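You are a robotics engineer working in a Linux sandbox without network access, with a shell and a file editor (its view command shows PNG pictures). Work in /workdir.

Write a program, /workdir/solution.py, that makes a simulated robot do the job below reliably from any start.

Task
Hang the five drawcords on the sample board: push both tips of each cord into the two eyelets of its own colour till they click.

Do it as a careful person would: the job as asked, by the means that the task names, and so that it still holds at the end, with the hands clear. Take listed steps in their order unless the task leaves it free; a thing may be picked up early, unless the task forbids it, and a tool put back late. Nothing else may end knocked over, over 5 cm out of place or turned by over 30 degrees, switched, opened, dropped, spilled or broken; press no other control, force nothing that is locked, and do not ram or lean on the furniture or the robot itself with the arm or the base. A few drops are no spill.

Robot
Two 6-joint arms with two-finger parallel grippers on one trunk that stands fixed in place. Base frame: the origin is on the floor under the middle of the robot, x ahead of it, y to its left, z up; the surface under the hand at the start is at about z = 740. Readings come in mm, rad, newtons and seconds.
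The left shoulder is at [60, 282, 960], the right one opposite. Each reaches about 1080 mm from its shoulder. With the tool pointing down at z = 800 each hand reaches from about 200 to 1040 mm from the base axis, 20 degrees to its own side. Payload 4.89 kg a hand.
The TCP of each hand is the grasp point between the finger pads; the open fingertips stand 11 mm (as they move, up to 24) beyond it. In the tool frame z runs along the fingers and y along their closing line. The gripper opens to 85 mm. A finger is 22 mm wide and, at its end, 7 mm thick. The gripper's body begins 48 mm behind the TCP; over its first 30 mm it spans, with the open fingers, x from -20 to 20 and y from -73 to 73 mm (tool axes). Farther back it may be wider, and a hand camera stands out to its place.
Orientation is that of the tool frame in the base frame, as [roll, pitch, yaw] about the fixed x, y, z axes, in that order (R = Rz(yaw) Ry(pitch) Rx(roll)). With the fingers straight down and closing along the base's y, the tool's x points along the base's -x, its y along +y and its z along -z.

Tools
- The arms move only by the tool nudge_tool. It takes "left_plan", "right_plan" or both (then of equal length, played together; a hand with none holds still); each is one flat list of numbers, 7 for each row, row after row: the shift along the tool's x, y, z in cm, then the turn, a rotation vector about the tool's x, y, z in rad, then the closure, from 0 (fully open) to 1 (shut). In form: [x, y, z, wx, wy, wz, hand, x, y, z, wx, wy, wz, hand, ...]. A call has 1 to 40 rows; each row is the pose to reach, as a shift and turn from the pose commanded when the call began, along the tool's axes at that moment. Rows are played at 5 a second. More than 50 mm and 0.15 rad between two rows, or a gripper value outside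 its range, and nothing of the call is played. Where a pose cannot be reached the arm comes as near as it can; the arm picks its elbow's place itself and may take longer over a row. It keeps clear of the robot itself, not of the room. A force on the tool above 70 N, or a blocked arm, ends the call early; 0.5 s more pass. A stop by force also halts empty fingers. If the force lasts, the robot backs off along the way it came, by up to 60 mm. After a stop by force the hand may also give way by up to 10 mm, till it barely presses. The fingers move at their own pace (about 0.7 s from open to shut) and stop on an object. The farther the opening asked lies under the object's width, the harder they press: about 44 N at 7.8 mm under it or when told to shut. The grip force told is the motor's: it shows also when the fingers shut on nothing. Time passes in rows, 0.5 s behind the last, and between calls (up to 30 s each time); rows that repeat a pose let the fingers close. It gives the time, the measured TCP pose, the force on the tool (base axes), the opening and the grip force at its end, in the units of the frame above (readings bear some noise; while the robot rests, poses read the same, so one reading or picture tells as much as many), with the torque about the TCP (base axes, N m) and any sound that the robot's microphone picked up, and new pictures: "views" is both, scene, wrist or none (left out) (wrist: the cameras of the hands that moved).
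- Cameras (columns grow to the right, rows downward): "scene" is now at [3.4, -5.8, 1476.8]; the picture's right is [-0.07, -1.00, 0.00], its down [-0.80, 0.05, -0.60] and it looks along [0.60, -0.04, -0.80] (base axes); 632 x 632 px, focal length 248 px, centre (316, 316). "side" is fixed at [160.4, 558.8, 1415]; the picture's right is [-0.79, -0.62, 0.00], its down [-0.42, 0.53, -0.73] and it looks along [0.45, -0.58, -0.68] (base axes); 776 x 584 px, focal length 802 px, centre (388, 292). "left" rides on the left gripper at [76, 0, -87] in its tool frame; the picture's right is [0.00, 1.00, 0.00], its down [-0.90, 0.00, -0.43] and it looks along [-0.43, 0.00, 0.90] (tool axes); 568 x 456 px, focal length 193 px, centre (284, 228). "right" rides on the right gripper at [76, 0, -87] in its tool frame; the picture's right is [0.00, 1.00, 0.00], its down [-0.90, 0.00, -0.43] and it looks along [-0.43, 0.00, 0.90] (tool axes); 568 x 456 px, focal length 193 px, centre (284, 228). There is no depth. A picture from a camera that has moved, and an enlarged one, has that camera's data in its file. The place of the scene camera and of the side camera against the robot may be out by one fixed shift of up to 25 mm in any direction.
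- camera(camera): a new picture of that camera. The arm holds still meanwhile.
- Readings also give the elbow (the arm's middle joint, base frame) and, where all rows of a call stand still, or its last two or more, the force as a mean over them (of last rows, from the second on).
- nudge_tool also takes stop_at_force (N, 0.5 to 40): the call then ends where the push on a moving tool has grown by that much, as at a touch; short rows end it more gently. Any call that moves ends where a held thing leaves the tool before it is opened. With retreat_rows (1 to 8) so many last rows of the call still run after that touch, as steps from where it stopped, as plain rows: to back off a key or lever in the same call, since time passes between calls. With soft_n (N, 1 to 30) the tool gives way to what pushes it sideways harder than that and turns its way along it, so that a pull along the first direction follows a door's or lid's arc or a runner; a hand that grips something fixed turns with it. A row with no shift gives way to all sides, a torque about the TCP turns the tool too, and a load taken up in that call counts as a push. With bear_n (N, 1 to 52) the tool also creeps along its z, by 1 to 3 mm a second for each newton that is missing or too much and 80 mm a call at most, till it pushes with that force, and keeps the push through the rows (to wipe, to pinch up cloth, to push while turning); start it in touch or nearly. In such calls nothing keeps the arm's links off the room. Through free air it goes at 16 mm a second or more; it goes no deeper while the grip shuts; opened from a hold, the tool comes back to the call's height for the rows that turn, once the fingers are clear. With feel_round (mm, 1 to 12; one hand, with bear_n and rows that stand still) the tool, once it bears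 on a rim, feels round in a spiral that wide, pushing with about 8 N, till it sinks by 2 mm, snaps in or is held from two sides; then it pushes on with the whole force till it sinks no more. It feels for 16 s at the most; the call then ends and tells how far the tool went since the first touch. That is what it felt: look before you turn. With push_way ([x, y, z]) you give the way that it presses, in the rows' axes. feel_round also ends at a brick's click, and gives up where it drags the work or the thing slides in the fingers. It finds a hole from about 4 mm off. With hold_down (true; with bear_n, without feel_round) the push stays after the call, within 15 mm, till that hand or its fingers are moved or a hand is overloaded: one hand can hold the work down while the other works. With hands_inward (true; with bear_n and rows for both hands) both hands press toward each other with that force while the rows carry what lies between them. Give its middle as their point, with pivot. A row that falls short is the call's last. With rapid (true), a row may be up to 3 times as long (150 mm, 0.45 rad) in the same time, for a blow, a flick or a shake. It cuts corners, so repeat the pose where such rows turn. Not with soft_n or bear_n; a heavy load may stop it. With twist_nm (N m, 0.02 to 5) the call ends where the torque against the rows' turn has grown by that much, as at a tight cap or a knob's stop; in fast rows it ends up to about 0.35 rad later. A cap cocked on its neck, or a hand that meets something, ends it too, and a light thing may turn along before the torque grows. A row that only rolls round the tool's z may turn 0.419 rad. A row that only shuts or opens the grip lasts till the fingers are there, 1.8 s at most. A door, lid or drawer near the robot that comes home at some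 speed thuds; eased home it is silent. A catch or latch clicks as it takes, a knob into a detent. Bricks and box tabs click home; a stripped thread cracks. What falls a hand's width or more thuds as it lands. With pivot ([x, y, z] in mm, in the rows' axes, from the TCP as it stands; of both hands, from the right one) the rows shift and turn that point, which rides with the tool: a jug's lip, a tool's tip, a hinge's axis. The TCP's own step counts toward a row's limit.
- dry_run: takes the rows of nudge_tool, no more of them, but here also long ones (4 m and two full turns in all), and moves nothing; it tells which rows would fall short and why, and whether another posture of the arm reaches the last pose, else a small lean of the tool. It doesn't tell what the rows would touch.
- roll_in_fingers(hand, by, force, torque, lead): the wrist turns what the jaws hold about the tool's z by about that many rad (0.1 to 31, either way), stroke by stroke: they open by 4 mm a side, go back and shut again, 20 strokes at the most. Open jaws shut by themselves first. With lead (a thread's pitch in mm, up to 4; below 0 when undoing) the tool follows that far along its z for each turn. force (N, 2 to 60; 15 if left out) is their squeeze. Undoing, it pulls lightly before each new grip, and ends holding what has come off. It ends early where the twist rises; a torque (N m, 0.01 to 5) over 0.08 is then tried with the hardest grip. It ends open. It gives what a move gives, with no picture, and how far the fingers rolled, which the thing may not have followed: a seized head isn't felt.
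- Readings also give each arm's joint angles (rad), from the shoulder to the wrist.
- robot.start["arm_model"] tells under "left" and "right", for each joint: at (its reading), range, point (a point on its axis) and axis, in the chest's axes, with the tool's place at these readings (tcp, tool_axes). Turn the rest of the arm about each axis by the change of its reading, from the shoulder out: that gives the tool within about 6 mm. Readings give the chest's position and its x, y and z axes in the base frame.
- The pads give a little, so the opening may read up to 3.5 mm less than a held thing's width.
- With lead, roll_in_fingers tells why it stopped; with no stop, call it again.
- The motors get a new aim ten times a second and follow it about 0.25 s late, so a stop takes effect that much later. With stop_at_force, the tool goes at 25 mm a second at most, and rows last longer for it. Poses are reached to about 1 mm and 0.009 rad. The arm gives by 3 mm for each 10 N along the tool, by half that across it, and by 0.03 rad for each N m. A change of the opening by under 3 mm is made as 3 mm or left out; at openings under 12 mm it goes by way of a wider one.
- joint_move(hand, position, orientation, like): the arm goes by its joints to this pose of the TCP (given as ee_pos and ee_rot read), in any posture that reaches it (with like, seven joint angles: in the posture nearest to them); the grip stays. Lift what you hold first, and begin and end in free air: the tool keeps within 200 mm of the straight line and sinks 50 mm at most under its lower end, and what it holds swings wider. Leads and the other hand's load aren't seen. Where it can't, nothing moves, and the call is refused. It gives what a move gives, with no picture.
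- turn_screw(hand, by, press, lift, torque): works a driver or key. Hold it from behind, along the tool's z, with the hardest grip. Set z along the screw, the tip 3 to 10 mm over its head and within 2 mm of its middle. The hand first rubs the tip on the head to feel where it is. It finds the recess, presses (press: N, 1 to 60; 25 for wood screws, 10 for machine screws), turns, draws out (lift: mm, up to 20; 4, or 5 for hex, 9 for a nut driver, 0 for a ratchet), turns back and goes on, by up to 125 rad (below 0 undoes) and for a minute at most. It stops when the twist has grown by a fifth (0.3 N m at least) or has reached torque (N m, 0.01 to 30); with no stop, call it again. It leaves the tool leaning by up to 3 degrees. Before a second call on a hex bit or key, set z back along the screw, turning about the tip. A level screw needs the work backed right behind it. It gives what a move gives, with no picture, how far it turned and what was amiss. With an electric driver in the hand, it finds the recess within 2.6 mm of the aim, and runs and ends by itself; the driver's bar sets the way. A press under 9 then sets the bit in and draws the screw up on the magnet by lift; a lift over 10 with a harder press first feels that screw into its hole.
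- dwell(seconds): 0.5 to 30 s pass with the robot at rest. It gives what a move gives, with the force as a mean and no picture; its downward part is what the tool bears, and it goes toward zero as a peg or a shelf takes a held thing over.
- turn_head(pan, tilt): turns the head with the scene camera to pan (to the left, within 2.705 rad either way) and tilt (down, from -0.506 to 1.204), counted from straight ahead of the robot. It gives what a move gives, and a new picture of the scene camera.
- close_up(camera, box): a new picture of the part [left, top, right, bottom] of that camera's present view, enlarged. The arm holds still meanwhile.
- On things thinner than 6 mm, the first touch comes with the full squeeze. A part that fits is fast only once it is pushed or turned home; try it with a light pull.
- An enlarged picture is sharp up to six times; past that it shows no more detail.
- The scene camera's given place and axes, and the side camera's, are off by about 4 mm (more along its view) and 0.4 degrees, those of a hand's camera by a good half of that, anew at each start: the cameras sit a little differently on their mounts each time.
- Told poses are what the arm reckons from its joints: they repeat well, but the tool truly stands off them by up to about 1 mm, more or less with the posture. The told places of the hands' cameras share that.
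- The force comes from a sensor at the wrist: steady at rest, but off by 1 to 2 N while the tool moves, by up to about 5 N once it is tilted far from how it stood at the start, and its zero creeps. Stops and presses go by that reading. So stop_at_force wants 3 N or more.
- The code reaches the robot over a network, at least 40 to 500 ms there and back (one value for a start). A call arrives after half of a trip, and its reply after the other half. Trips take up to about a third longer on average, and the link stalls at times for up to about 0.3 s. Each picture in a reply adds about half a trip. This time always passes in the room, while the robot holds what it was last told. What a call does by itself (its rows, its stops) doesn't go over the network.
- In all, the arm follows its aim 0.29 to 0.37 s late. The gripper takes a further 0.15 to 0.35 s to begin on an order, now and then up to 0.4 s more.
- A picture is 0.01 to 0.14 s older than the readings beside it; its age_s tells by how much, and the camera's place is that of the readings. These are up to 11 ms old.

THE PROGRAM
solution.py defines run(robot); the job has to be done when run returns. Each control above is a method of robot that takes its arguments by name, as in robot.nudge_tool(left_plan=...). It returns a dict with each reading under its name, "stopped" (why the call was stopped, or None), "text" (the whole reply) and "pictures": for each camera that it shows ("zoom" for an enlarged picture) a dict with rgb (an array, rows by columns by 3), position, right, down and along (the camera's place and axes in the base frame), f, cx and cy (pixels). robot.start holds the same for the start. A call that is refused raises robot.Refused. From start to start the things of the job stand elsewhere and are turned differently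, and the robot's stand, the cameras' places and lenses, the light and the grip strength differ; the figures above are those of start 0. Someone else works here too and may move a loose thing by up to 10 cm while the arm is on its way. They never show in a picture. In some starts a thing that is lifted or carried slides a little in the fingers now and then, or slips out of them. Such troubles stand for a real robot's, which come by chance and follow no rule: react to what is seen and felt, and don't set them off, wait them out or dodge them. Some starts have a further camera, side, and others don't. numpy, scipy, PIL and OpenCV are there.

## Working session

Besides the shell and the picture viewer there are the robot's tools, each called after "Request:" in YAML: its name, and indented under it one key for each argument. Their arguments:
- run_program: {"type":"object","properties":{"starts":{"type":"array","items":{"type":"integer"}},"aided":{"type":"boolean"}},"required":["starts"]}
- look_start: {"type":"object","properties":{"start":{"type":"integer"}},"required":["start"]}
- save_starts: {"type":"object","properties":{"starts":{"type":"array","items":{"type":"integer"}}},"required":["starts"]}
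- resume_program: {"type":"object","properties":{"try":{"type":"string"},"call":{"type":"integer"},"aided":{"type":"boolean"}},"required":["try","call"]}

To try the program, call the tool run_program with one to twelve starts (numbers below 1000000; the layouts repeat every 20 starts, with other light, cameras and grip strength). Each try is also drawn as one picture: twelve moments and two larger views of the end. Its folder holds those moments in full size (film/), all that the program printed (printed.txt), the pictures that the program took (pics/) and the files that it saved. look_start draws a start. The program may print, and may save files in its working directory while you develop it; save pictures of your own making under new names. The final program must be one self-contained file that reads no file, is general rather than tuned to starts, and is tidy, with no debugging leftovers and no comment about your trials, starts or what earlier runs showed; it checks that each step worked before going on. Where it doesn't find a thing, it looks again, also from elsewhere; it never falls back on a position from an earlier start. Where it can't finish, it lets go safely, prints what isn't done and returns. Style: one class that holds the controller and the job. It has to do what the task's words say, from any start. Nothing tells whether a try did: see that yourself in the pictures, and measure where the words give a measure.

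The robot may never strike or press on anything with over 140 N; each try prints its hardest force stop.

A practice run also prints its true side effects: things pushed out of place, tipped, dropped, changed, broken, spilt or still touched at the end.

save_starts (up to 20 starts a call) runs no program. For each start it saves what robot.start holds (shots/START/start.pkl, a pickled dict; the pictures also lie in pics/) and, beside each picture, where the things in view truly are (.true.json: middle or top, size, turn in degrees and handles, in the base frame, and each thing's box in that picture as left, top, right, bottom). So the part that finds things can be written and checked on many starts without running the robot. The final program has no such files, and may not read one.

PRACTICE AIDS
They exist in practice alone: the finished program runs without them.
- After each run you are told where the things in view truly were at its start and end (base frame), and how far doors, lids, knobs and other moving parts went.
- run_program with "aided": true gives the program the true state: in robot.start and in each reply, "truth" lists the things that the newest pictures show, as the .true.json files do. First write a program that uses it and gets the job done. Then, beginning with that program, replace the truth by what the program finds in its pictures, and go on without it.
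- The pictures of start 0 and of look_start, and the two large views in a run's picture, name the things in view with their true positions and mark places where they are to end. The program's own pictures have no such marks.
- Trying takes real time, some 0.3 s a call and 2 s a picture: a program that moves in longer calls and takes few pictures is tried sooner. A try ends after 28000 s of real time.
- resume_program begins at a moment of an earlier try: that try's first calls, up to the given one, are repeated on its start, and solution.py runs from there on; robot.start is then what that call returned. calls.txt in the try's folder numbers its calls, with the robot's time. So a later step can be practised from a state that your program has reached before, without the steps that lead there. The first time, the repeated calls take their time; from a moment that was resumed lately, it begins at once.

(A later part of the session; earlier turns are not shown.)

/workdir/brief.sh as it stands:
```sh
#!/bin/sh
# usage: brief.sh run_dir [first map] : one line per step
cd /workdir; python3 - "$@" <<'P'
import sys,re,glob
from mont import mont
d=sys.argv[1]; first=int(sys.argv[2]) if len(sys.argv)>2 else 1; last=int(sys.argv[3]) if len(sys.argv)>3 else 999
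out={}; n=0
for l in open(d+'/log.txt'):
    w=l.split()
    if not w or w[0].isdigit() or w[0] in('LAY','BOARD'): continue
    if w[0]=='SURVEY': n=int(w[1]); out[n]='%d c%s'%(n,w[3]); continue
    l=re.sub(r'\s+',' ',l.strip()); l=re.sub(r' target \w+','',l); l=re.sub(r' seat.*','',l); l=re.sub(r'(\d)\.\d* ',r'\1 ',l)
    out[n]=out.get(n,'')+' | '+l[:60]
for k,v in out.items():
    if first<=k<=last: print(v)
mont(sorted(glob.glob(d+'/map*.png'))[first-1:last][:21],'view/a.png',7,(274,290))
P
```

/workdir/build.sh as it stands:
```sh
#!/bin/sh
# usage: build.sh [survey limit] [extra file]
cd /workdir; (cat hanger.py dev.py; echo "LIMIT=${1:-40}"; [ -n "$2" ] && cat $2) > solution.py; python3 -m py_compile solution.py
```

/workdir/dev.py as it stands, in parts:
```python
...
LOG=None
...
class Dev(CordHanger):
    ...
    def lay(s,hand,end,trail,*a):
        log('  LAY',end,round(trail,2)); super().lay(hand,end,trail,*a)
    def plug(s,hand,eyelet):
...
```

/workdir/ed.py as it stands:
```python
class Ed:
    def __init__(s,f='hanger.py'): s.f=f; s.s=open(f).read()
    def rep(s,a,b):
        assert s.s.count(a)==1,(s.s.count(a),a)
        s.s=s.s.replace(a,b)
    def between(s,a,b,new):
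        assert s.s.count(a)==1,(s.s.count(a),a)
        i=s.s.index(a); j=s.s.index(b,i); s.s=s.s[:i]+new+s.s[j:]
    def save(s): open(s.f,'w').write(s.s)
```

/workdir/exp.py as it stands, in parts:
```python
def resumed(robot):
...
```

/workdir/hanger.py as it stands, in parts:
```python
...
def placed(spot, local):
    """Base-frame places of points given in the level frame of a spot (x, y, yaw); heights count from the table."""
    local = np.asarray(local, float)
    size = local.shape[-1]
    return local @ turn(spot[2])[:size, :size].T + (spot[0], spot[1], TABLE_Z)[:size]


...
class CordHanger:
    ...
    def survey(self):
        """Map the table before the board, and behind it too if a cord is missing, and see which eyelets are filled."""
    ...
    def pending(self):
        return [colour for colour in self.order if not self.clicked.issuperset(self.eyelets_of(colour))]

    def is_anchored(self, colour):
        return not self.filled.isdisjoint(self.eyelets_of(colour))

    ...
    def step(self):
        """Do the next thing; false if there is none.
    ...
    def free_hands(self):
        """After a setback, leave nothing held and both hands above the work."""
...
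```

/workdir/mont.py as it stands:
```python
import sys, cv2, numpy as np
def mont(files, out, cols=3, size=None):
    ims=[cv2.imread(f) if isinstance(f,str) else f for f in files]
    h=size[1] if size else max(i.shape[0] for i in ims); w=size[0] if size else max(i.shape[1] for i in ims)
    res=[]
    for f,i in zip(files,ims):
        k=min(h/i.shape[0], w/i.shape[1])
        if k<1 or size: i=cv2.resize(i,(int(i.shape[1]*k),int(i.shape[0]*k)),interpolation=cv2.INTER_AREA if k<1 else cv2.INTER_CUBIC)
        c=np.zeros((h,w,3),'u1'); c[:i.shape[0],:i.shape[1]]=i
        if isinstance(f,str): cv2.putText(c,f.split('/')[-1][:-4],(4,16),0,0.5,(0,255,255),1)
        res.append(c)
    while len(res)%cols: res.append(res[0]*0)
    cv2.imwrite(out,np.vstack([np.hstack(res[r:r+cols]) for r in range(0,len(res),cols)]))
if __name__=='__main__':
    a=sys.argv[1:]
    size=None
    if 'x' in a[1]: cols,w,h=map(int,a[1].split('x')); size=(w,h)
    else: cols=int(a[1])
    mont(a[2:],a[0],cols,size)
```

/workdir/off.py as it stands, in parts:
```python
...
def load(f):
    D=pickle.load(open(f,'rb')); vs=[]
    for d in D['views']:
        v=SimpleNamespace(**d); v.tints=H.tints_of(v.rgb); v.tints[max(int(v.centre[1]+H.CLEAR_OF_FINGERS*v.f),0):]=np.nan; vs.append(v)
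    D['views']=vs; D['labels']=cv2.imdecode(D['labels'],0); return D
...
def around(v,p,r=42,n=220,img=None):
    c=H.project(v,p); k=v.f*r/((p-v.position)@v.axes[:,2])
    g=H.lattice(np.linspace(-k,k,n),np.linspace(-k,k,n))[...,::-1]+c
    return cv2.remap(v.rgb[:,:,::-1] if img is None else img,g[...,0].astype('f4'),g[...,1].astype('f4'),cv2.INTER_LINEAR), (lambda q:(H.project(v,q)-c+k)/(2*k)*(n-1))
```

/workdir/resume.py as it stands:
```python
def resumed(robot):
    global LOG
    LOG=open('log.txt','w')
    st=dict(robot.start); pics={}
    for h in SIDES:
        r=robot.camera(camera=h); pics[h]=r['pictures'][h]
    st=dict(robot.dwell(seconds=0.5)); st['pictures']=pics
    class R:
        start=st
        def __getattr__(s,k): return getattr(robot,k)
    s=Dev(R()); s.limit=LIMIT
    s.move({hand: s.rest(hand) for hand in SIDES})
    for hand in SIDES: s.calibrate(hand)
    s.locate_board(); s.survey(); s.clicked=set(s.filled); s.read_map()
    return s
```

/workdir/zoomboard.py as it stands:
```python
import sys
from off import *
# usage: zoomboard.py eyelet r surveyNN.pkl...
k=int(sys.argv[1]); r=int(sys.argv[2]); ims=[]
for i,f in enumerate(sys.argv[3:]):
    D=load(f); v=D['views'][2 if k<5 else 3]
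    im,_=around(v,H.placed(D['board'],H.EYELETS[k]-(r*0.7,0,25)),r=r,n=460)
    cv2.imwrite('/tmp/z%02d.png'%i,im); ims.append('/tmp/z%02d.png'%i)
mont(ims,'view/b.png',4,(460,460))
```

Request:
run_program:
  starts: [11,15,31,35,51,55]
  aided: true

```text
start 11: the program ran to its end; ended at 811 s after 469 calls; force stops 0; side effects: none; picture: runs/037_start11/film.png
truly, at the start (base frame, mm): red drawcord middle [622.0, 106.0, 743.0]; red cord tip middle [712.0, 94.0, 746.0], turned -121.0 degrees; red cord tip middle [691.0, 58.0, 746.0], turned -121.0 degrees; yellow drawcord middle [563.0, 161.0, 743.0]; yellow cord tip middle [650.0, 180.0, 746.0], turned -91.0 degrees; yellow cord tip middle [649.0, 138.0, 746.0], turned -91.0 degrees; blue drawcord middle [884.0, -64.0, 755.0]; blue cord tip middle [854.0, -70.0, 752.0], turned -69.0 degrees; white drawcord middle [630.0, -37.0, 743.0]; white cord tip middle [713.0, -69.0, 746.0], turned -125.0 degrees; white cord tip middle [689.0, -104.0, 746.0], turned -125.0 degrees; black drawcord middle [510.0, -155.0, 743.0]; black cord tip middle [599.0, -148.0, 746.0], turned -98.0 degrees; black cord tip middle [593.0, -189.0, 746.0], turned -98.0 degrees; large lock spring middle [550.0, 290.0, 763.0], turned -90.0 degrees; spring rack middle [550.0, 347.0, 750.0], turned -90.0 degrees
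truly, at the end (base frame, mm): red drawcord middle [651.0, 138.0, 779.0]; red cord tip middle [734.0, 172.0, 792.0], turned -90.0 degrees; red cord tip middle [734.0, 132.0, 792.0], turned -90.0 degrees; yellow drawcord middle [648.0, 74.0, 778.0]; yellow cord tip middle [734.0, 92.0, 792.0], turned -90.0 degrees; yellow cord tip middle [733.0, 53.0, 792.0], turned -91.0 degrees; blue drawcord middle [676.0, -18.0, 779.0]; blue cord tip middle [734.0, 12.0, 792.0], turned -90.0 degrees; blue cord tip middle [733.0, -28.0, 792.0], turned 90.0 degrees; white drawcord middle [649.0, -86.0, 778.0]; white cord tip middle [734.0, -68.0, 792.0], turned -90.0 degrees; white cord tip middle [734.0, -108.0, 792.0], turned -90.0 degrees; black drawcord middle [649.0, -166.0, 781.0]; black cord tip middle [734.0, -148.0, 792.0], turned -90.0 degrees; black cord tip middle [734.0, -188.0, 792.0], turned -90.0 degrees; large lock spring middle [550.0, 290.0, 763.0], turned -90.0 degrees
Setback: the blue cord's tip can't be taken as it lies
Setback: the blue cord's tip can't be taken as it lies
Setback: the tip did not click into its eyelet
Setback: the white cord can't be taken where it was seen
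All five cords are hung.
surveys 22 clock 810.9

start 15: the program ran to its end; ended at 609 s after 345 calls; force stops 0; side effects: none; picture: runs/037_start15/film.png
truly, at the start (base frame, mm): red drawcord middle [489.0, 52.0, 743.0]; red cord tip middle [571.0, 87.0, 746.0], turned -81.0 degrees; red cord tip middle [577.0, 45.0, 746.0], turned -81.0 degrees; yellow drawcord middle [497.0, 161.0, 743.0]; yellow cord tip middle [568.0, 214.0, 746.0], turned -67.0 degrees; yellow cord tip middle [585.0, 176.0, 746.0], turned -67.0 degrees; blue drawcord middle [501.0, -94.0, 743.0]; blue cord tip middle [588.0, -73.0, 746.0], turned -90.0 degrees; blue cord tip middle [588.0, -115.0, 746.0], turned -90.0 degrees; white drawcord middle [929.0, -96.0, 761.0]; white cord tip middle [962.0, -68.0, 746.0], turned 34.0 degrees; white cord tip middle [969.0, -43.0, 747.0], turned 33.0 degrees; black drawcord middle [540.0, -207.0, 743.0]; black cord tip middle [628.0, -218.0, 746.0], turned -111.0 degrees; black cord tip middle [613.0, -257.0, 746.0], turned -111.0 degrees; large lock spring middle [500.0, 290.0, 763.0], turned -90.0 degrees
truly, at the end (base frame, mm): red drawcord middle [599.0, 153.0, 780.0]; red cord tip middle [684.0, 173.0, 792.0], turned -90.0 degrees; red cord tip middle [684.0, 133.0, 792.0], turned -90.0 degrees; yellow drawcord middle [599.0, 74.0, 780.0]; yellow cord tip middle [684.0, 93.0, 792.0], turned -90.0 degrees; yellow cord tip middle [684.0, 53.0, 792.0], turned -90.0 degrees; blue drawcord middle [602.0, -3.0, 771.0]; blue cord tip middle [684.0, 13.0, 792.0], turned -90.0 degrees; blue cord tip middle [684.0, -27.0, 792.0], turned -91.0 degrees; white drawcord middle [616.0, -60.0, 771.0]; white cord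 tip middle [684.0, -108.0, 792.0], turned -92.0 degrees; white cord tip middle [684.0, -68.0, 792.0], turned 92.0 degrees; black drawcord middle [599.0, -166.0, 778.0]; black cord tip middle [684.0, -147.0, 792.0], turned -90.0 degrees; black cord tip middle [684.0, -187.0, 792.0], turned -90.0 degrees; large lock spring middle [500.0, 290.0, 763.0], turned -90.0 degrees
All five cords are hung.
surveys 16 clock 607.9

start 31: the program ran to its end; ended at 825 s after 382 calls; force stops 0; side effects: none; picture: runs/037_start31/film.png
truly, at the start (base frame, mm): red drawcord middle [622.0, 106.0, 743.0]; red cord tip middle [712.0, 94.0, 746.0], turned -121.0 degrees; red cord tip middle [691.0, 58.0, 746.0], turned -121.0 degrees; yellow drawcord middle [563.0, 161.0, 743.0]; yellow cord tip middle [650.0, 180.0, 746.0], turned -91.0 degrees; yellow cord tip middle [649.0, 138.0, 746.0], turned -91.0 degrees; blue drawcord middle [884.0, -64.0, 755.0]; blue cord tip middle [838.0, -25.0, 746.0], turned -42.0 degrees; blue cord tip middle [854.0, -70.0, 752.0], turned -69.0 degrees; white drawcord middle [630.0, -37.0, 743.0]; white cord tip middle [713.0, -69.0, 746.0], turned -125.0 degrees; white cord tip middle [689.0, -104.0, 746.0], turned -125.0 degrees; black drawcord middle [510.0, -155.0, 743.0]; black cord tip middle [599.0, -148.0, 746.0], turned -98.0 degrees; black cord tip middle [593.0, -189.0, 746.0], turned -98.0 degrees; spring rack middle [550.0, 347.0, 750.0], turned -90.0 degrees
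truly, at the end (base frame, mm): red drawcord middle [651.0, 139.0, 779.0]; red cord tip middle [734.0, 172.0, 792.0], turned -90.0 degrees; red cord tip middle [734.0, 132.0, 792.0], turned -90.0 degrees; yellow drawcord middle [649.0, 73.0, 778.0]; yellow cord tip middle [734.0, 92.0, 792.0], turned -90.0 degrees; yellow cord tip middle [734.0, 53.0, 792.0], turned -90.0 degrees; blue drawcord middle [697.0, -45.0, 769.0]; blue cord tip middle [734.0, 12.0, 792.0], turned -90.0 degrees; blue cord tip middle [734.0, -28.0, 792.0], turned 87.0 degrees; white drawcord middle [649.0, -86.0, 779.0]; white cord tip middle [734.0, -68.0, 792.0], turned -90.0 degrees; white cord tip middle [734.0, -108.0, 792.0], turned -90.0 degrees; black drawcord middle [649.0, -166.0, 780.0]; black cord tip middle [734.0, -148.0, 792.0], turned -90.0 degrees; black cord tip middle [734.0, -188.0, 792.0], turned -90.0 degrees; large lock spring middle [550.0, 366.0, 763.0], turned -90.0 degrees
All five cords are hung.
surveys 18 clock 823.8

start 35: the program ran to its end; ended at 927 s after 519 calls; force stops 0; side effects: none; picture: runs/037_start35/film.png
truly, at the start (base frame, mm): red drawcord middle [489.0, 52.0, 743.0]; red cord tip middle [571.0, 86.0, 746.0], turned -81.0 degrees; red cord tip middle [577.0, 45.0, 746.0], turned -81.0 degrees; yellow drawcord middle [497.0, 161.0, 743.0]; yellow cord tip middle [568.0, 214.0, 746.0], turned -67.0 degrees; yellow cord tip middle [585.0, 175.0, 746.0], turned -67.0 degrees; blue drawcord middle [501.0, -95.0, 743.0]; blue cord tip middle [588.0, -73.0, 746.0], turned -90.0 degrees; blue cord tip middle [588.0, -115.0, 746.0], turned -90.0 degrees; white drawcord middle [929.0, -96.0, 761.0]; white cord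 tip middle [962.0, -68.0, 746.0], turned 34.0 degrees; white cord tip middle [969.0, -43.0, 747.0], turned 33.0 degrees; black drawcord middle [540.0, -207.0, 743.0]; black cord tip middle [628.0, -218.0, 746.0], turned -111.0 degrees; black cord tip middle [613.0, -258.0, 746.0], turned -111.0 degrees; large lock spring middle [500.0, 290.0, 763.0], turned -90.0 degrees
truly, at the end (base frame, mm): red drawcord middle [599.0, 152.0, 780.0]; red cord tip middle [684.0, 172.0, 792.0], turned -90.0 degrees; red cord tip middle [684.0, 132.0, 792.0], turned -89.0 degrees; yellow drawcord middle [598.0, 73.0, 780.0]; yellow cord tip middle [684.0, 92.0, 792.0], turned -90.0 degrees; yellow cord tip middle [683.0, 52.0, 792.0], turned -89.0 degrees; blue drawcord middle [599.0, -6.0, 778.0]; blue cord tip middle [684.0, 12.0, 792.0], turned -90.0 degrees; blue cord tip middle [684.0, -27.0, 792.0], turned -90.0 degrees; white drawcord middle [637.0, -119.0, 773.0]; white cord tip middle [684.0, -108.0, 792.0], turned -90.0 degrees; white cord tip middle [684.0, -68.0, 792.0], turned -89.0 degrees; black drawcord middle [600.0, -166.0, 778.0]; black cord tip middle [684.0, -148.0, 792.0], turned -90.0 degrees; black cord tip middle [684.0, -188.0, 792.0], turned -89.0 degrees; large lock spring middle [500.0, 290.0, 763.0], turned -90.0 degrees
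Setback: the fingers did not come down on the table
Setback: the tip did not click into its eyelet
All five cords are hung.
surveys 25 clock 926.7

start 51: the program ran to its end; ended at 723 s after 431 calls; force stops 0; side effects: none; picture: runs/037_start51/film.png
truly, at the start (base frame, mm): red drawcord middle [622.0, 106.0, 743.0]; red cord tip middle [712.0, 94.0, 746.0], turned -121.0 degrees; red cord tip middle [691.0, 58.0, 746.0], turned -121.0 degrees; yellow drawcord middle [563.0, 161.0, 743.0]; yellow cord tip middle [650.0, 180.0, 746.0], turned -91.0 degrees; yellow cord tip middle [649.0, 138.0, 746.0], turned -91.0 degrees; blue drawcord middle [884.0, -64.0, 755.0]; blue cord tip middle [838.0, -25.0, 746.0], turned -42.0 degrees; blue cord tip middle [854.0, -70.0, 752.0], turned -69.0 degrees; white drawcord middle [630.0, -37.0, 743.0]; white cord tip middle [713.0, -69.0, 746.0], turned -125.0 degrees; white cord tip middle [689.0, -104.0, 746.0], turned -125.0 degrees; black drawcord middle [510.0, -155.0, 743.0]; black cord tip middle [599.0, -148.0, 746.0], turned -98.0 degrees; black cord tip middle [593.0, -189.0, 746.0], turned -98.0 degrees; large lock spring middle [550.0, 290.0, 763.0], turned -90.0 degrees
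truly, at the end (base frame, mm): red drawcord middle [651.0, 138.0, 780.0]; red cord tip middle [734.0, 172.0, 792.0], turned -90.0 degrees; red cord tip middle [734.0, 132.0, 792.0], turned -90.0 degrees; yellow drawcord middle [649.0, 73.0, 781.0]; yellow cord tip middle [734.0, 92.0, 792.0], turned -90.0 degrees; yellow cord tip middle [734.0, 53.0, 792.0], turned -91.0 degrees; blue drawcord middle [664.0, -14.0, 772.0]; blue cord tip middle [733.0, 13.0, 792.0], turned -91.0 degrees; blue cord tip middle [734.0, -28.0, 792.0], turned 91.0 degrees; white drawcord middle [649.0, -86.0, 778.0]; white cord tip middle [734.0, -68.0, 792.0], turned -90.0 degrees; white cord tip middle [734.0, -108.0, 792.0], turned -90.0 degrees; black drawcord middle [649.0, -165.0, 778.0]; black cord tip middle [734.0, -148.0, 792.0], turned -90.0 degrees; black cord tip middle [734.0, -188.0, 792.0], turned -90.0 degrees; large lock spring middle [550.0, 328.0, 763.0], turned -90.0 degrees
Setback: the blue cord's tip can't be taken as it lies
Setback: the blue cord's tip can't be taken as it lies
Setback: the white cord can't be taken where it was seen
All five cords are hung.
surveys 21 clock 722.6

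start 55: the program ran to its end; ended at 876 s after 499 calls; force stops 0; side effects: none; picture: runs/037_start55/film.png
truly, at the start (base frame, mm): red drawcord middle [489.0, 52.0, 743.0]; red cord tip middle [571.0, 86.0, 746.0], turned -81.0 degrees; red cord tip middle [577.0, 45.0, 746.0], turned -81.0 degrees; yellow drawcord middle [497.0, 161.0, 743.0]; yellow cord tip middle [568.0, 214.0, 746.0], turned -67.0 degrees; yellow cord tip middle [585.0, 175.0, 746.0], turned -67.0 degrees; blue drawcord middle [501.0, -95.0, 743.0]; blue cord tip middle [588.0, -73.0, 746.0], turned -90.0 degrees; blue cord tip middle [588.0, -115.0, 746.0], turned -90.0 degrees; white drawcord middle [929.0, -96.0, 761.0]; white cord tip middle [962.0, -68.0, 746.0], turned 34.0 degrees; white cord tip middle [969.0, -43.0, 747.0], turned 33.0 degrees; black drawcord middle [540.0, -207.0, 743.0]; black cord tip middle [628.0, -218.0, 746.0], turned -111.0 degrees; black cord tip middle [613.0, -258.0, 746.0], turned -111.0 degrees; large lock spring middle [500.0, 290.0, 763.0], turned -90.0 degrees
truly, at the end (base frame, mm): red drawcord middle [598.0, 153.0, 780.0]; red cord tip middle [684.0, 172.0, 792.0], turned -90.0 degrees; red cord tip middle [684.0, 132.0, 792.0], turned -90.0 degrees; yellow drawcord middle [599.0, 72.0, 778.0]; yellow cord tip middle [683.0, 92.0, 792.0], turned -90.0 degrees; yellow cord tip middle [684.0, 52.0, 792.0], turned -90.0 degrees; blue drawcord middle [599.0, -6.0, 780.0]; blue cord tip middle [684.0, 12.0, 792.0], turned -90.0 degrees; blue cord tip middle [684.0, -27.0, 792.0], turned -90.0 degrees; white drawcord middle [605.0, -81.0, 769.0]; white cord tip middle [683.0, -108.0, 792.0], turned -87.0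 degrees; white cord tip middle [682.0, -67.0, 792.0], turned 89.0 degrees; black drawcord middle [599.0, -166.0, 780.0]; black cord tip middle [684.0, -148.0, 792.0], turned -90.0 degrees; black cord tip middle [684.0, -188.0, 792.0], turned -90.0 degrees; large lock spring middle [500.0, 290.0, 763.0], turned -90.0 degrees
Setback: the tip did not click into its eyelet
All five cords are hung.
surveys 24 clock 876.0
```

```bash
cd /workdir && for s in 11 35 55; do echo == $s; ./brief.sh runs/037_start$s 7 25 | cut -c1-190 | sed 's/ | PICK right/ P/; s/ | FREE [a-z]* / F/g'; done; ims=""; for s in 11 15 31 35 51 55; do k=4; case $s in *5) k=6;; esac; f=$(ls runs/037_start$s/survey*.pkl | tail -1); python3 - $f $s <<'P'
import sys
from off import *
D=load(sys.argv[1]); v=D['views'][3]
im,_=around(v,H.placed(D['board'],(-70,-75,25)),r=115,n=460); cv2.imwrite('/tmp/e%s.png'%sys.argv[2],im)
P
done; python3 mont.py view/b.png 3x460x460 /tmp/e11.png /tmp/e31.png /tmp/e51.png /tmp/e15.png /tmp/e35.png /tmp/e55.png
```

```text
== 11
7 c142 F2 [-194 -118.] -103 | PICK left yellow [551 -11 -1 ] tip | PLUG left 3 True t 3.6
8 c162 P black [ 455 -150 1.57] pinch
9 c182 P blue [832 -32 0.83] tip | SIGHT yaw 48 h 4 tilt 0 | PLUG right 4 True t 3.8
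10 c205 F4 [-103 -59.] 131 | COMB right 4 | UNFOLD right 4 | held | end [-311 -138.]
11 c233 F4 [-248 -100.] -149 P blue [500 -87 -0.01] tip | SETBACK the blue cord's tip can't be taken as it lies
12 c250 P blue [499 -87 -0.01] tip | SETBACK the blue cord's tip can't be taken as it lies
13 c267 | COMB right 4 | UNFOLD right 4 | held | end [-311 -138.]
14 c294 F4 [-260 -113.] -112 P blue [484 -88 -0.01] tip | SIGHT yaw -99 h 8 tilt 28 | PLUG right 5 False t 49.5 | SETBACK the tip did not click into its eyelet
15 c331 F4 [-236 -86.] -96 P blue [505 -61 -0.01] tip | SIGHT yaw -96 h 3 tilt 10 | PLUG right 5 True t 5.9 | UNFOLD right 5 | held
16 c356 P black [ 425 -284 1.57] pinch
17 c374 | PICK left white [289 169 2.09] tip | SETBACK the white cord can't be taken where it was seen
18 c384 | PICK left white [289 169 2 ] tip | SIGHT yaw 120 h 6 tilt -1 | PLUG left 6 True t 3.9
19 c407 F6 [-233 -88.] -123 P white [ 515 -143 -2.15] tip | PLUG right 7 True t 3.7
20 c424 P black [ 301 -182 1.95] tip | PLUG right 8 True t 3.6
21 c442 F8 [-235 -100.] -127 P black [ 513 -236 -2.21] tip | PLUG right 9 True t 3.6
22 c459
== 35
7 c140 P blue [363 74 3.42] tip | PLUG right 4 True t 3.8
8 c162 F4 [-200 -118.] -113 P blue [496 -92 -1.97] tip | PLUG right 5 True t 3.8
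9 c182 P black [ 488 -188 1.22] pinch
10 c202 P white [ 908 -124 0.] pinch
11 c219 P white [ 478 -277 1.22] tip | SIGHT yaw 69 h 10 tilt -14 | PLUG right 7 True t 3.7
12 c242 F7 [-124 35.] -63 P black [ 325 -217 -0.] pinch
13 c260 F7 [-124 36.] -62 | COMB right 7 | UNFOLD right 7 | held | end [-99 -1.]
14 c275 F7 [-54 -23.] 51 | COMB right 7 | UNFOLD right 7 | held | end [-99 -1.]
15 c290 F7 [-39 -14.] 68 | COMB right 7 | UNFOLD right 7 | held | end [-99 -0.]
16 c305 F7 [-38 -5.] 76 | COMB right 7 | UNFOLD right 7 | held | end [-100 0.]
17 c320 F7 [-37 3.] 81 F7 [-45 -34.] -112 | UNPLUG right 7
18 c334 P white [522 -93 1.62] tip | SIGHT yaw -20 h 19 tilt -40 | SETBACK the fingers did not come down on the table
19 c352 P white [522 -92 1.62] tip | SIGHT yaw -20 h 20 tilt -42 | PLUG right 7 False t 43.2 | SETBACK the tip did not click into its eyelet
20 c392 P white [ 497 -112 2.53] tip | SIGHT yaw -147 h 19 tilt 13 | PLUG right 6 True t 13.0
21 c420 F6 [-165 2.] 50 F6 [-7 16.] 69 | COMB right 6 | UNFOLD right 6 | held | end [-257 -116.]
22 c447 F6 [-228 -165.] -171 F6 [-6 17.] 59 P white [ 476 -232 0 ] tip | SIGHT yaw -163 h 6 tilt 13 | PLUG right 7 True t 5.9 | UNFOLD right 7 | held
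23 c472 P black [434 -4 -1.37] tip | PLUG right 8 True t 3.8
24 c490 F8 [-238 -105.] -126 P black [ 462 -241 -2 ] tip | PLUG right 9 True t 3.7
25 c507
== 55
7 c140 P blue [318 68 3 ] tip | PLUG right 4 True t 3.9
8 c162 F4 [-189 -124.] -108 P blue [506 -96 -1.88] tip | PLUG right 5 True t 3.8
9 c182 P black [ 490 -182 0.87] pinch
10 c202 P white [ 906 -123 -0.17] pinch
11 c219 P white [ 475 -267 1.29] tip | SIGHT yaw 73 h 11 tilt -16 | PLUG right 7 False t 40.9 | SETBACK the tip did not click into its eyelet
12 c257 P black [ 324 -216 -0.] pinch
13 c275 | PICK left white [ 483 -102 -2.78] tip | SIGHT yaw -4 h 8 tilt -10 | PLUG left 7 True t 6.0
14 c299 F7 [-119 32.] -46 | COMB right 7 | UNFOLD right 7 | held | end [-100 0.]
15 c314 F7 [-57 -30.] 49 | COMB right 7 | UNFOLD right 7 | held | end [-99 -0.]
16 c329 F7 [-40 -25.] 65 | COMB right 7 | UNFOLD right 7 | held | end [-100 -0.]
17 c344 F7 [-37 -18.] 69 | COMB right 7 | UNFOLD right 7 | held | end [-99 -1.]
18 c359 F7 [-34 -10.] 74 | UNPLUG right 7
19 c373 P white [534 -57 -0.18] tip | SIGHT yaw -4 h 10 tilt -17 | PLUG right 6 True t 3.5
20 c396 F6 [-161 -89.] -21 | COMB right 6 | UNFOLD right 6 | held | end [-253 -113.]
21 c423 F6 [-295 -65.] -129 P white [ 403 -122 0 ] tip | SIGHT yaw -129 h 5 tilt 2 | PLUG right 7 True t 3.7 | UNFOLD right 7 | held
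22 c452 P black [378 12 -1.36] tip | PLUG right 8 True t 3.7
23 c470 F8 [-240 -102.] -128 P black [ 460 -236 -2.23] tip | PLUG right 9 True t 3.8
24 c487
```

View /workdir/view/b.png

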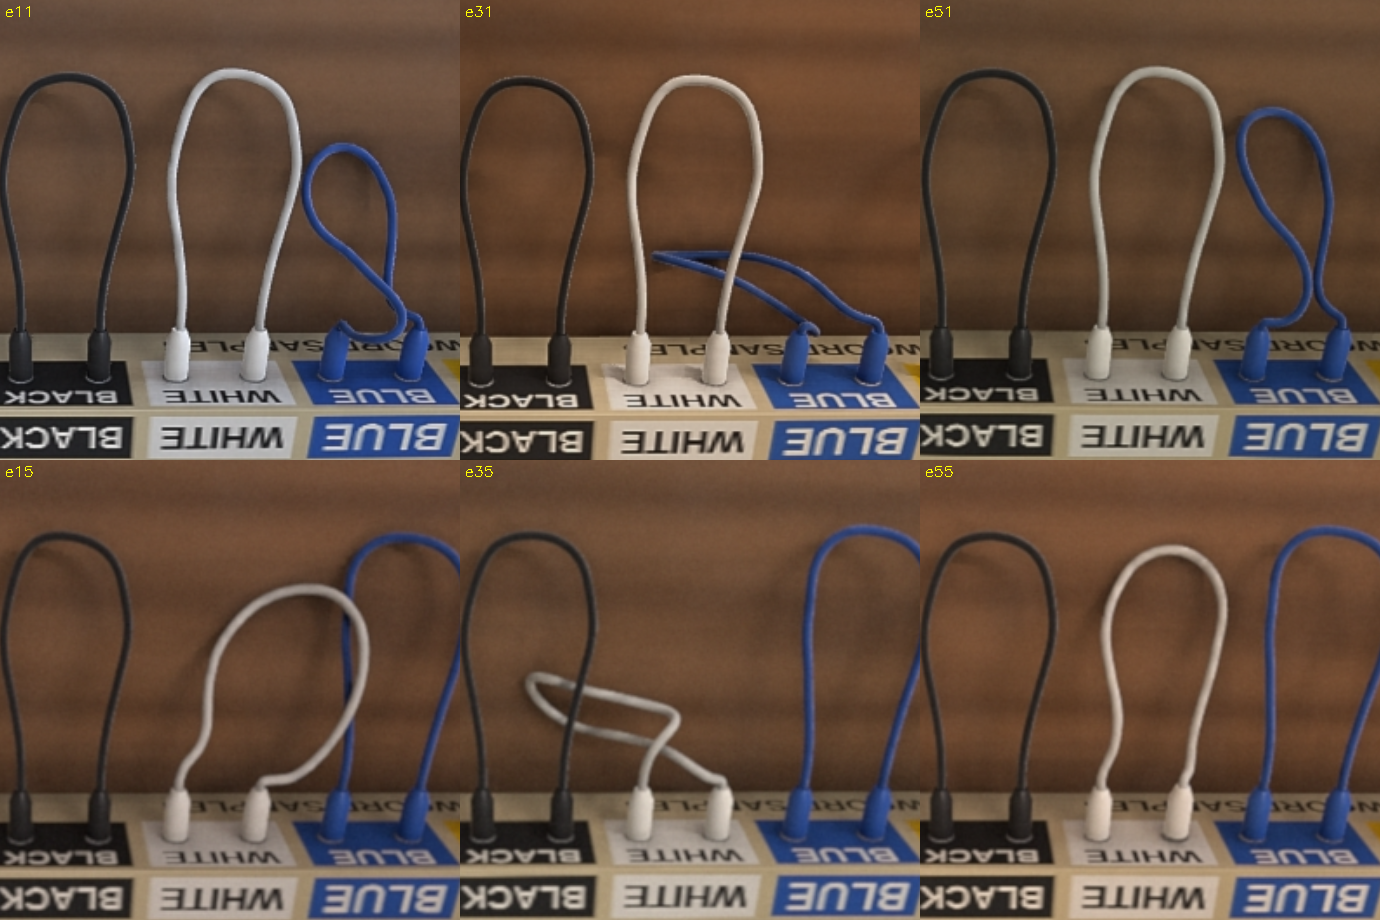

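```bash
cd /workdir && python3 zoomboard.py 7 90 runs/037_start55/survey1[4568].pkl runs/037_start35/survey1[3457].pkl; grep -A9 "COMB" runs/037_start55/log.txt | cut -c1-170 | sed -n 4,11p; python3 mont.py view/a.png 1x1400x700 view/b.png
```

```text
    301 551.3 r 12 [ 675.6 -108.1  812.    -0.    -0.    -0. ] err [ 0.26 -0.31  0.5 ] F [0.5, -0.3, 0.4] w 21.6 {'stop_at_force': 5.0}  
  UNFOLD right 7
    302 552.8 r 1 [ 675.6  -108.2   812.1    -0.     -0.      0.01] err [ 0.  -0.1  0.1] F [0.5, 0.0, 0.3] w 44.4   
    303 554.3 r 4 [ 674.9  -107.9   798.9     0.01   -0.     -0.  ] err [-0.44 -0.11 -0.6 ] F [0.7, -0.6, -0.1] w 44.4 {'stop_at_force': 12.0}  
    304 558.0 r 15 [ 621.8  -108.5   772.8     0.01    0.01   -0.  ] err [ 0.46 -0.5   0.3 ] F [1.2, 0.0, 0.5] w 44.4 {'stop_at_force': 12.0}  
    305 560.4 r 8 [ 590.6 -107.6  772.7    0.    -0.     0. ] err [-0.74  0.51  0.2 ] F [1.2, -0.5, -0.3] w 44.4 {'stop_at_force': 12.0}  
    306 561.9 r 1 [ 590.3 -107.3  772.9    0.    -0.     0. ] err [-0.3  0.3  0.2] F [1.2, -0.2, -0.1] w 0.0   
--
```

View /workdir/view/a.png

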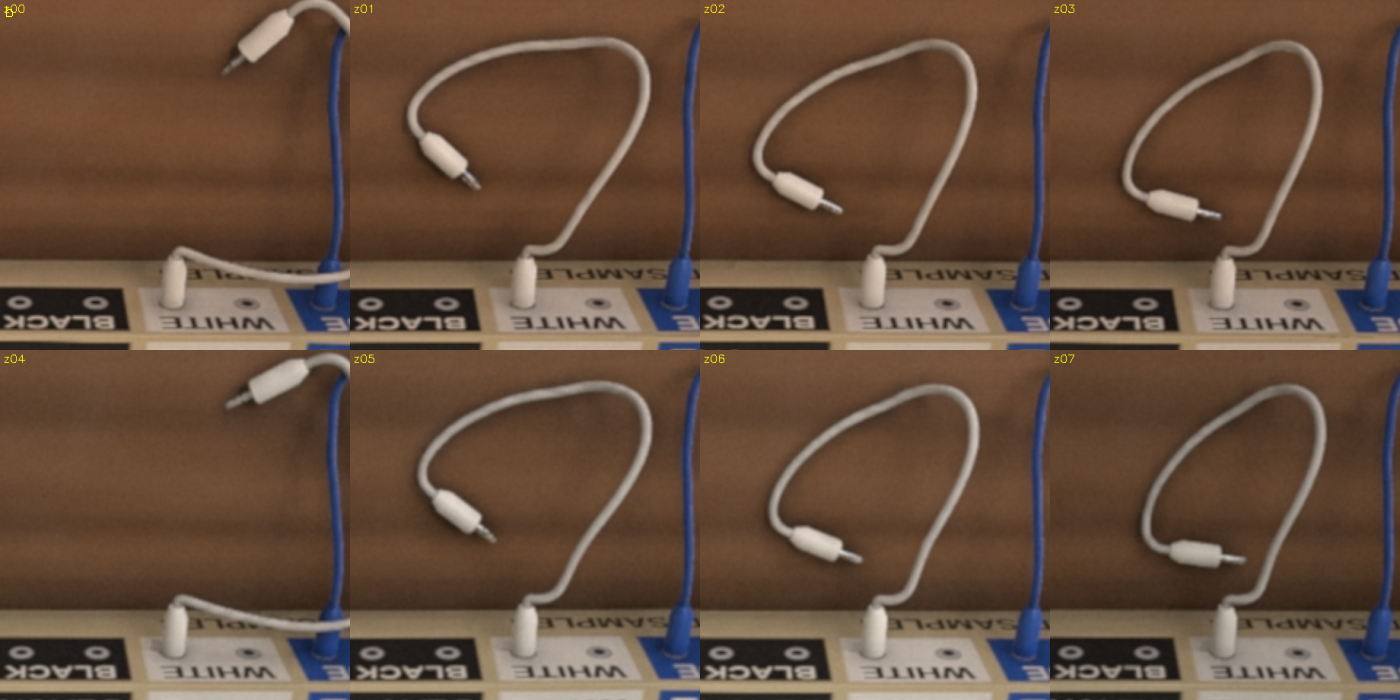

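```bash
cd /workdir && python3 - <<'P'
from ed import Ed
e=Ed()
e.rep("((1.0, -12.0), (55.0, -39.0), (85.0, -39.0))","((1.0, -12.0), (45.0, -46.5), (85.0, -46.5))")
e.save()
P
cat resume.py > exp.py; cat >> exp.py <<'P'
def run(robot):
    s=resumed(robot); s.unruly={c for c in s.pending() if s.is_anchored(c)}; c=list(s.unruly)[0]
    try:
        while c in s.pending():
            try: s.step()
            except (RuntimeError,robot.Refused) as e: print(e); s.free_hands()
            s.survey()
    except SystemError: print('limit')
    except Exception: traceback.print_exc(file=LOG); LOG.flush(); raise
P
./build.sh 7 exp.py
```

```text
(no output)
```

Request:
resume_program:
  try: "runs/037_start55"
  call: 299
  aided: true

```text
start 55: the program crashed; ended at 551 s after 20 calls; force stops 0; side effects: none; picture: runs/038_start55/film.png
truly, at the start (base frame, mm): red drawcord middle [489.0, 52.0, 743.0]; red cord tip middle [571.0, 86.0, 746.0], turned -81.0 degrees; red cord tip middle [577.0, 45.0, 746.0], turned -81.0 degrees; yellow drawcord middle [497.0, 161.0, 743.0]; yellow cord tip middle [568.0, 214.0, 746.0], turned -67.0 degrees; yellow cord tip middle [585.0, 175.0, 746.0], turned -67.0 degrees; blue drawcord middle [501.0, -95.0, 743.0]; blue cord tip middle [588.0, -73.0, 746.0], turned -90.0 degrees; blue cord tip middle [588.0, -115.0, 746.0], turned -90.0 degrees; white drawcord middle [929.0, -96.0, 761.0]; white cord tip middle [962.0, -68.0, 746.0], turned 34.0 degrees; white cord tip middle [969.0, -43.0, 747.0], turned 33.0 degrees; black drawcord middle [540.0, -207.0, 743.0]; black cord tip middle [628.0, -218.0, 746.0], turned -111.0 degrees; black cord tip middle [613.0, -258.0, 746.0], turned -111.0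 degrees; large lock spring middle [500.0, 290.0, 763.0], turned -90.0 degrees
truly, at the end (base frame, mm): red drawcord middle [598.0, 153.0, 780.0]; red cord tip middle [684.0, 172.0, 792.0], turned -90.0 degrees; red cord tip middle [684.0, 132.0, 792.0], turned -90.0 degrees; yellow drawcord middle [599.0, 72.0, 778.0]; yellow cord tip middle [683.0, 92.0, 792.0], turned -90.0 degrees; yellow cord tip middle [684.0, 52.0, 792.0], turned -90.0 degrees; blue drawcord middle [600.0, -6.0, 774.0]; blue cord tip middle [684.0, 12.0, 792.0], turned -90.0 degrees; blue cord tip middle [684.0, -28.0, 792.0], turned -90.0 degrees; white drawcord middle [612.0, -28.0, 770.0]; white cord tip middle [569.0, -70.0, 747.0], turned -95.0 degrees; white cord tip middle [645.0, -92.0, 747.0], turned -85.0 degrees; black drawcord middle [320.0, 85.0, 743.0]; black cord tip middle [383.0, 1.0, 746.0], turned -165.0 degrees; black cord tip middle [247.0, 6.0, 746.0], turned 159.0 degrees; large lock housing middle [685.0, 374.0, 766.0], turned -90.0 degrees
Traceback (most recent call last):
  File "solution.py", line 1200, in run
    s=resumed(robot); s.unruly={c for c in s.pending() if s.is_anchored(c)}; c=list(s.unruly)[0]
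                                                                               ~~~~~~~~~~~~~~^^^
IndexError: list index out of range
```

```bash
cd /workdir && ./brief.sh runs/038_start55 | cut -c1-200; grep -A20 "COMB" runs/038_start55/log.txt | cut -c1-150 | sed -n 4,21p; python3 zoomboard.py 7 170 runs/038_start55/survey0*.pkl;  python3 mont.py view/a.png 1x1400x700 view/b.png
```

```text
1 c17
```

View /workdir/view/a.png

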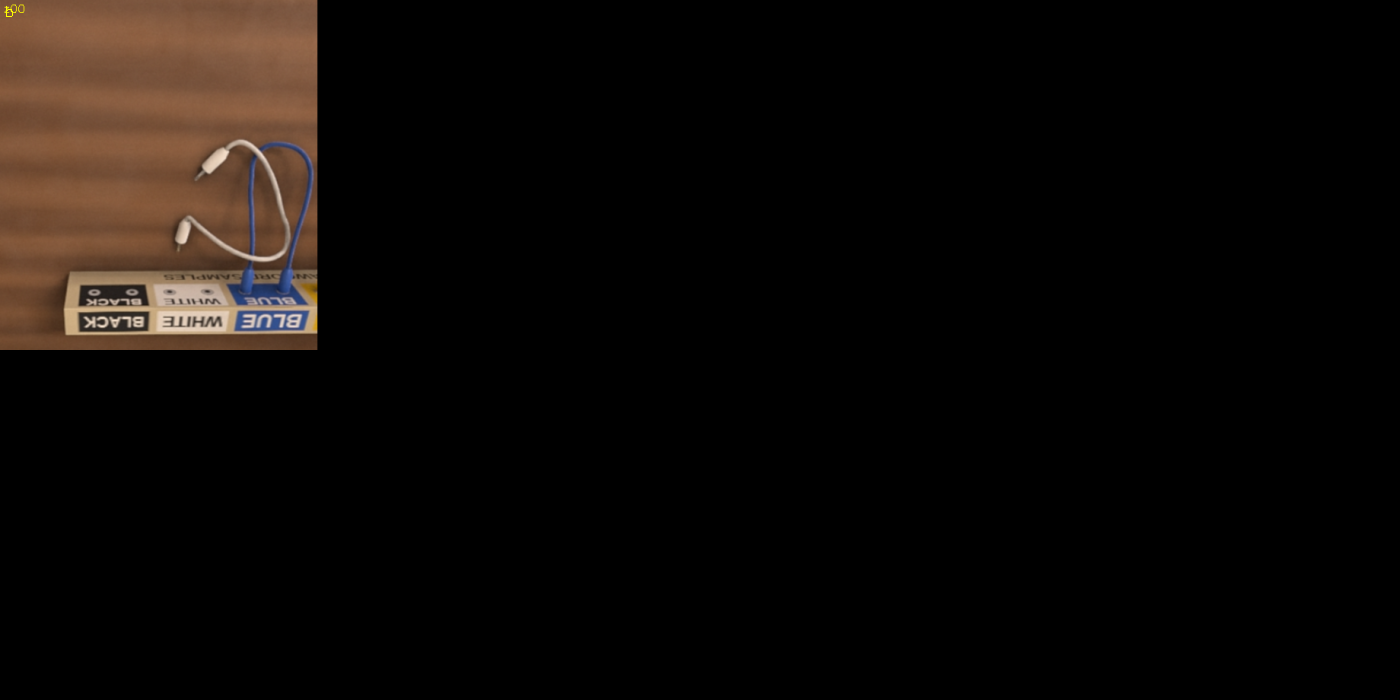

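```bash
cd /workdir && sed -i "s/log('  LAY',end,round(trail,2));/log('  LAY',end,round(trail,2)); s.calls+=1;/" dev.py && for p in "55 14" "35 13"; do set -- $p; t=$(grep "^SURVEY $2 " runs/037_start$1/log.txt | awk '{print $6}'); grep " $t s" runs/037_start$1/calls.txt; done; ./build.sh 7 exp.py
```

```text
307 544.7 s nudge_tool
267 462.6 s nudge_tool
```

Request:
resume_program:
  try: "runs/037_start55"
  call: 307
  aided: true

```text
start 55: the program ran to its end; ended at 756 s after 138 calls; force stops 0; side effects: none; picture: runs/039_start55/film.png
truly, at the start (base frame, mm): red drawcord middle [489.0, 52.0, 743.0]; red cord tip middle [571.0, 86.0, 746.0], turned -81.0 degrees; red cord tip middle [577.0, 45.0, 746.0], turned -81.0 degrees; yellow drawcord middle [497.0, 161.0, 743.0]; yellow cord tip middle [568.0, 214.0, 746.0], turned -67.0 degrees; yellow cord tip middle [585.0, 175.0, 746.0], turned -67.0 degrees; blue drawcord middle [501.0, -95.0, 743.0]; blue cord tip middle [588.0, -73.0, 746.0], turned -90.0 degrees; blue cord tip middle [588.0, -115.0, 746.0], turned -90.0 degrees; white drawcord middle [929.0, -96.0, 761.0]; white cord tip middle [962.0, -68.0, 746.0], turned 34.0 degrees; white cord tip middle [969.0, -43.0, 747.0], turned 33.0 degrees; black drawcord middle [540.0, -207.0, 743.0]; black cord tip middle [628.0, -218.0, 746.0], turned -111.0 degrees; black cord tip middle [613.0, -258.0, 746.0], turned -111.0 degrees; large lock spring middle [500.0, 290.0, 763.0], turned -90.0 degrees
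truly, at the end (base frame, mm): red drawcord middle [598.0, 153.0, 780.0]; red cord tip middle [684.0, 172.0, 792.0], turned -90.0 degrees; red cord tip middle [684.0, 132.0, 792.0], turned -90.0 degrees; yellow drawcord middle [599.0, 73.0, 778.0]; yellow cord tip middle [683.0, 92.0, 792.0], turned -90.0 degrees; yellow cord tip middle [684.0, 53.0, 792.0], turned -90.0 degrees; blue drawcord middle [428.0, -24.0, 754.0]; blue cord tip middle [513.0, 9.0, 746.0], turned -95.0 degrees; blue cord tip middle [472.0, -3.0, 747.0], turned -16.0 degrees; white drawcord middle [611.0, -110.0, 777.0]; white cord tip middle [646.0, -78.0, 746.0], turned 21.0 degrees; white cord tip middle [684.0, -108.0, 792.0], turned -89.0 degrees; black drawcord middle [320.0, 85.0, 743.0]; black cord tip middle [382.0, 0.0, 746.0], turned -165.0 degrees; black cord tip middle [248.0, 6.0, 746.0], turned 159.0 degrees; large lock spring middle [500.0, 328.0, 763.0], turned -90.0 degrees
limit
```

```bash
cd /workdir && ./brief.sh runs/039_start55 | cut -c1-200; grep -A20 "COMB" runs/039_start55/log.txt | cut -c1-150 | sed -n 4,21p; python3 zoomboard.py 7 170 runs/039_start55/survey0*.pkl;  python3 mont.py view/a.png 1x1400x700 view/b.png
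```

```text
1 c17 | COMB right 4 | UNFOLD right 4 | held | end [-14 -1.]
2 c32 | COMB right 4 | UNFOLD right 4 | held | end [-134 -54.]
3 c64 | UNPLUG right 5
4 c78 | FREE blue 4 [-80 -66.] 28 | UNPLUG right 4
5 c92 | FREE white 7 [-40 -6.] 11 | FREE white 7 [-11 5.] -100 | COMB right 7 | UNFOLD right 7 | held | end [-100 -1.]
6 c108 | FREE white 7 [-44 37.] 66 | FREE white 7 [-7 5.] -71 | COMB right 7 | UNFOLD right 7 | held | end [-52 1.]
7 c121 | FREE white 7 [-40 26.] 69 | FREE white 7 [-56 -8.] -121 | COMB right 7 | UNFOLD right 7 | held | end [-189 -80.]
    19 567.1 r 12 [676.    11.2  811.6    0.01   0.    -0.01] err [-0.34 -0.2   0.1 ] F [0.4, -0.2, 0.1] w 21.2 {'stop_at_force': 5.0}  
  UNFOLD right 4
    20 568.6 r 1 [676.    11.3  811.7    0.01   0.    -0.01] err [0.  0.1 0.1] F [0.5, -0.2, 0.2] w 44.4   
    21 570.3 r 4 [676.1   11.8  804.5    0.01  -0.     0.  ] err [-0.24  0.4   5.  ] F [0.1, 0.1, -0.6] w 44.0 {'stop_at_force': 12.0}  4 (right hand)
  held
    22 571.6 r 1 [676.1  10.8 804.9   0.   -0.    0. ] err [ 0.  -1.   0.4] F [-0.9, -0.6, 1.5] w 20.8   
    23 572.7 r 2 [676.9   10.8  879.6    0.01   0.    -0.01] err [ 0.8 -0.  -0.4] F [0.3, -0.5, -0.4] w 20.8   
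  end [-14.  -1.]
    24 575.2 l 9 [ 550.3   161.1  1119.7     0.      0.25   -0.  ] err [-0.59  0.08 -0.3 ] F [-0.1, -0.1, -0.2] w 85.2   
    24 575.2 r 9 [ 551.   -179.2  1119.6     0.01    0.24    0.01] err [-0.92 -0.22 -0.4 ] F [0.9, -0.6, -0.5] w 20.8   
    27 577.1 l 3 [ 551.5   161.   1120.6     0.01   -0.1     0.  ] err [ 0.61 -0.02  0.6 ] F [0.5, -0.3, 0.7] w 85.2   
    27 577.1 r 3 [ 551.8  -179.1  1120.3     0.     -0.09   -0.01] err [-0.12 -0.12  0.3 ] F [0.4, 0.1, -0.2] w 20.8   
    30 579.3 l 4 [ 670.5   161.1  1120.3     0.     -0.35   -0.  ] err [-0.39 -0.28  0.3 ] F [0.1, -1.1, 0.7] w 85.2   
    30 579.3 r 4 [ 671.7  -179.4  1120.2    -0.     -0.35    0.  ] err [-0.22 -0.78  0.2 ] F [-1.0, 0.7, -0.1] w 20.8   
SURVEY 2 call 32 t 579.3 cpu 1.1 filled [0, 1, 2, 3, 4, 7] clicked 6 edge -503.0 {'blue': 1901, 'white': 1058, 'black': 1801}
  COMB right 4
    33 582.9 l 10 [ 470.4   329.9  1119.1    -0.     -0.01   -0.  ] err [ 0.4 -0.1 -0.9] F [0.5, 0.3, 0.1] w 85.2   
    33 582.9 r 10 [678.5  11.8 846.4   0.   -0.    0. ] err [ 2.16  0.4  -0.1 ] F [0.5, -0.1, 0.1] w 20.8   
```

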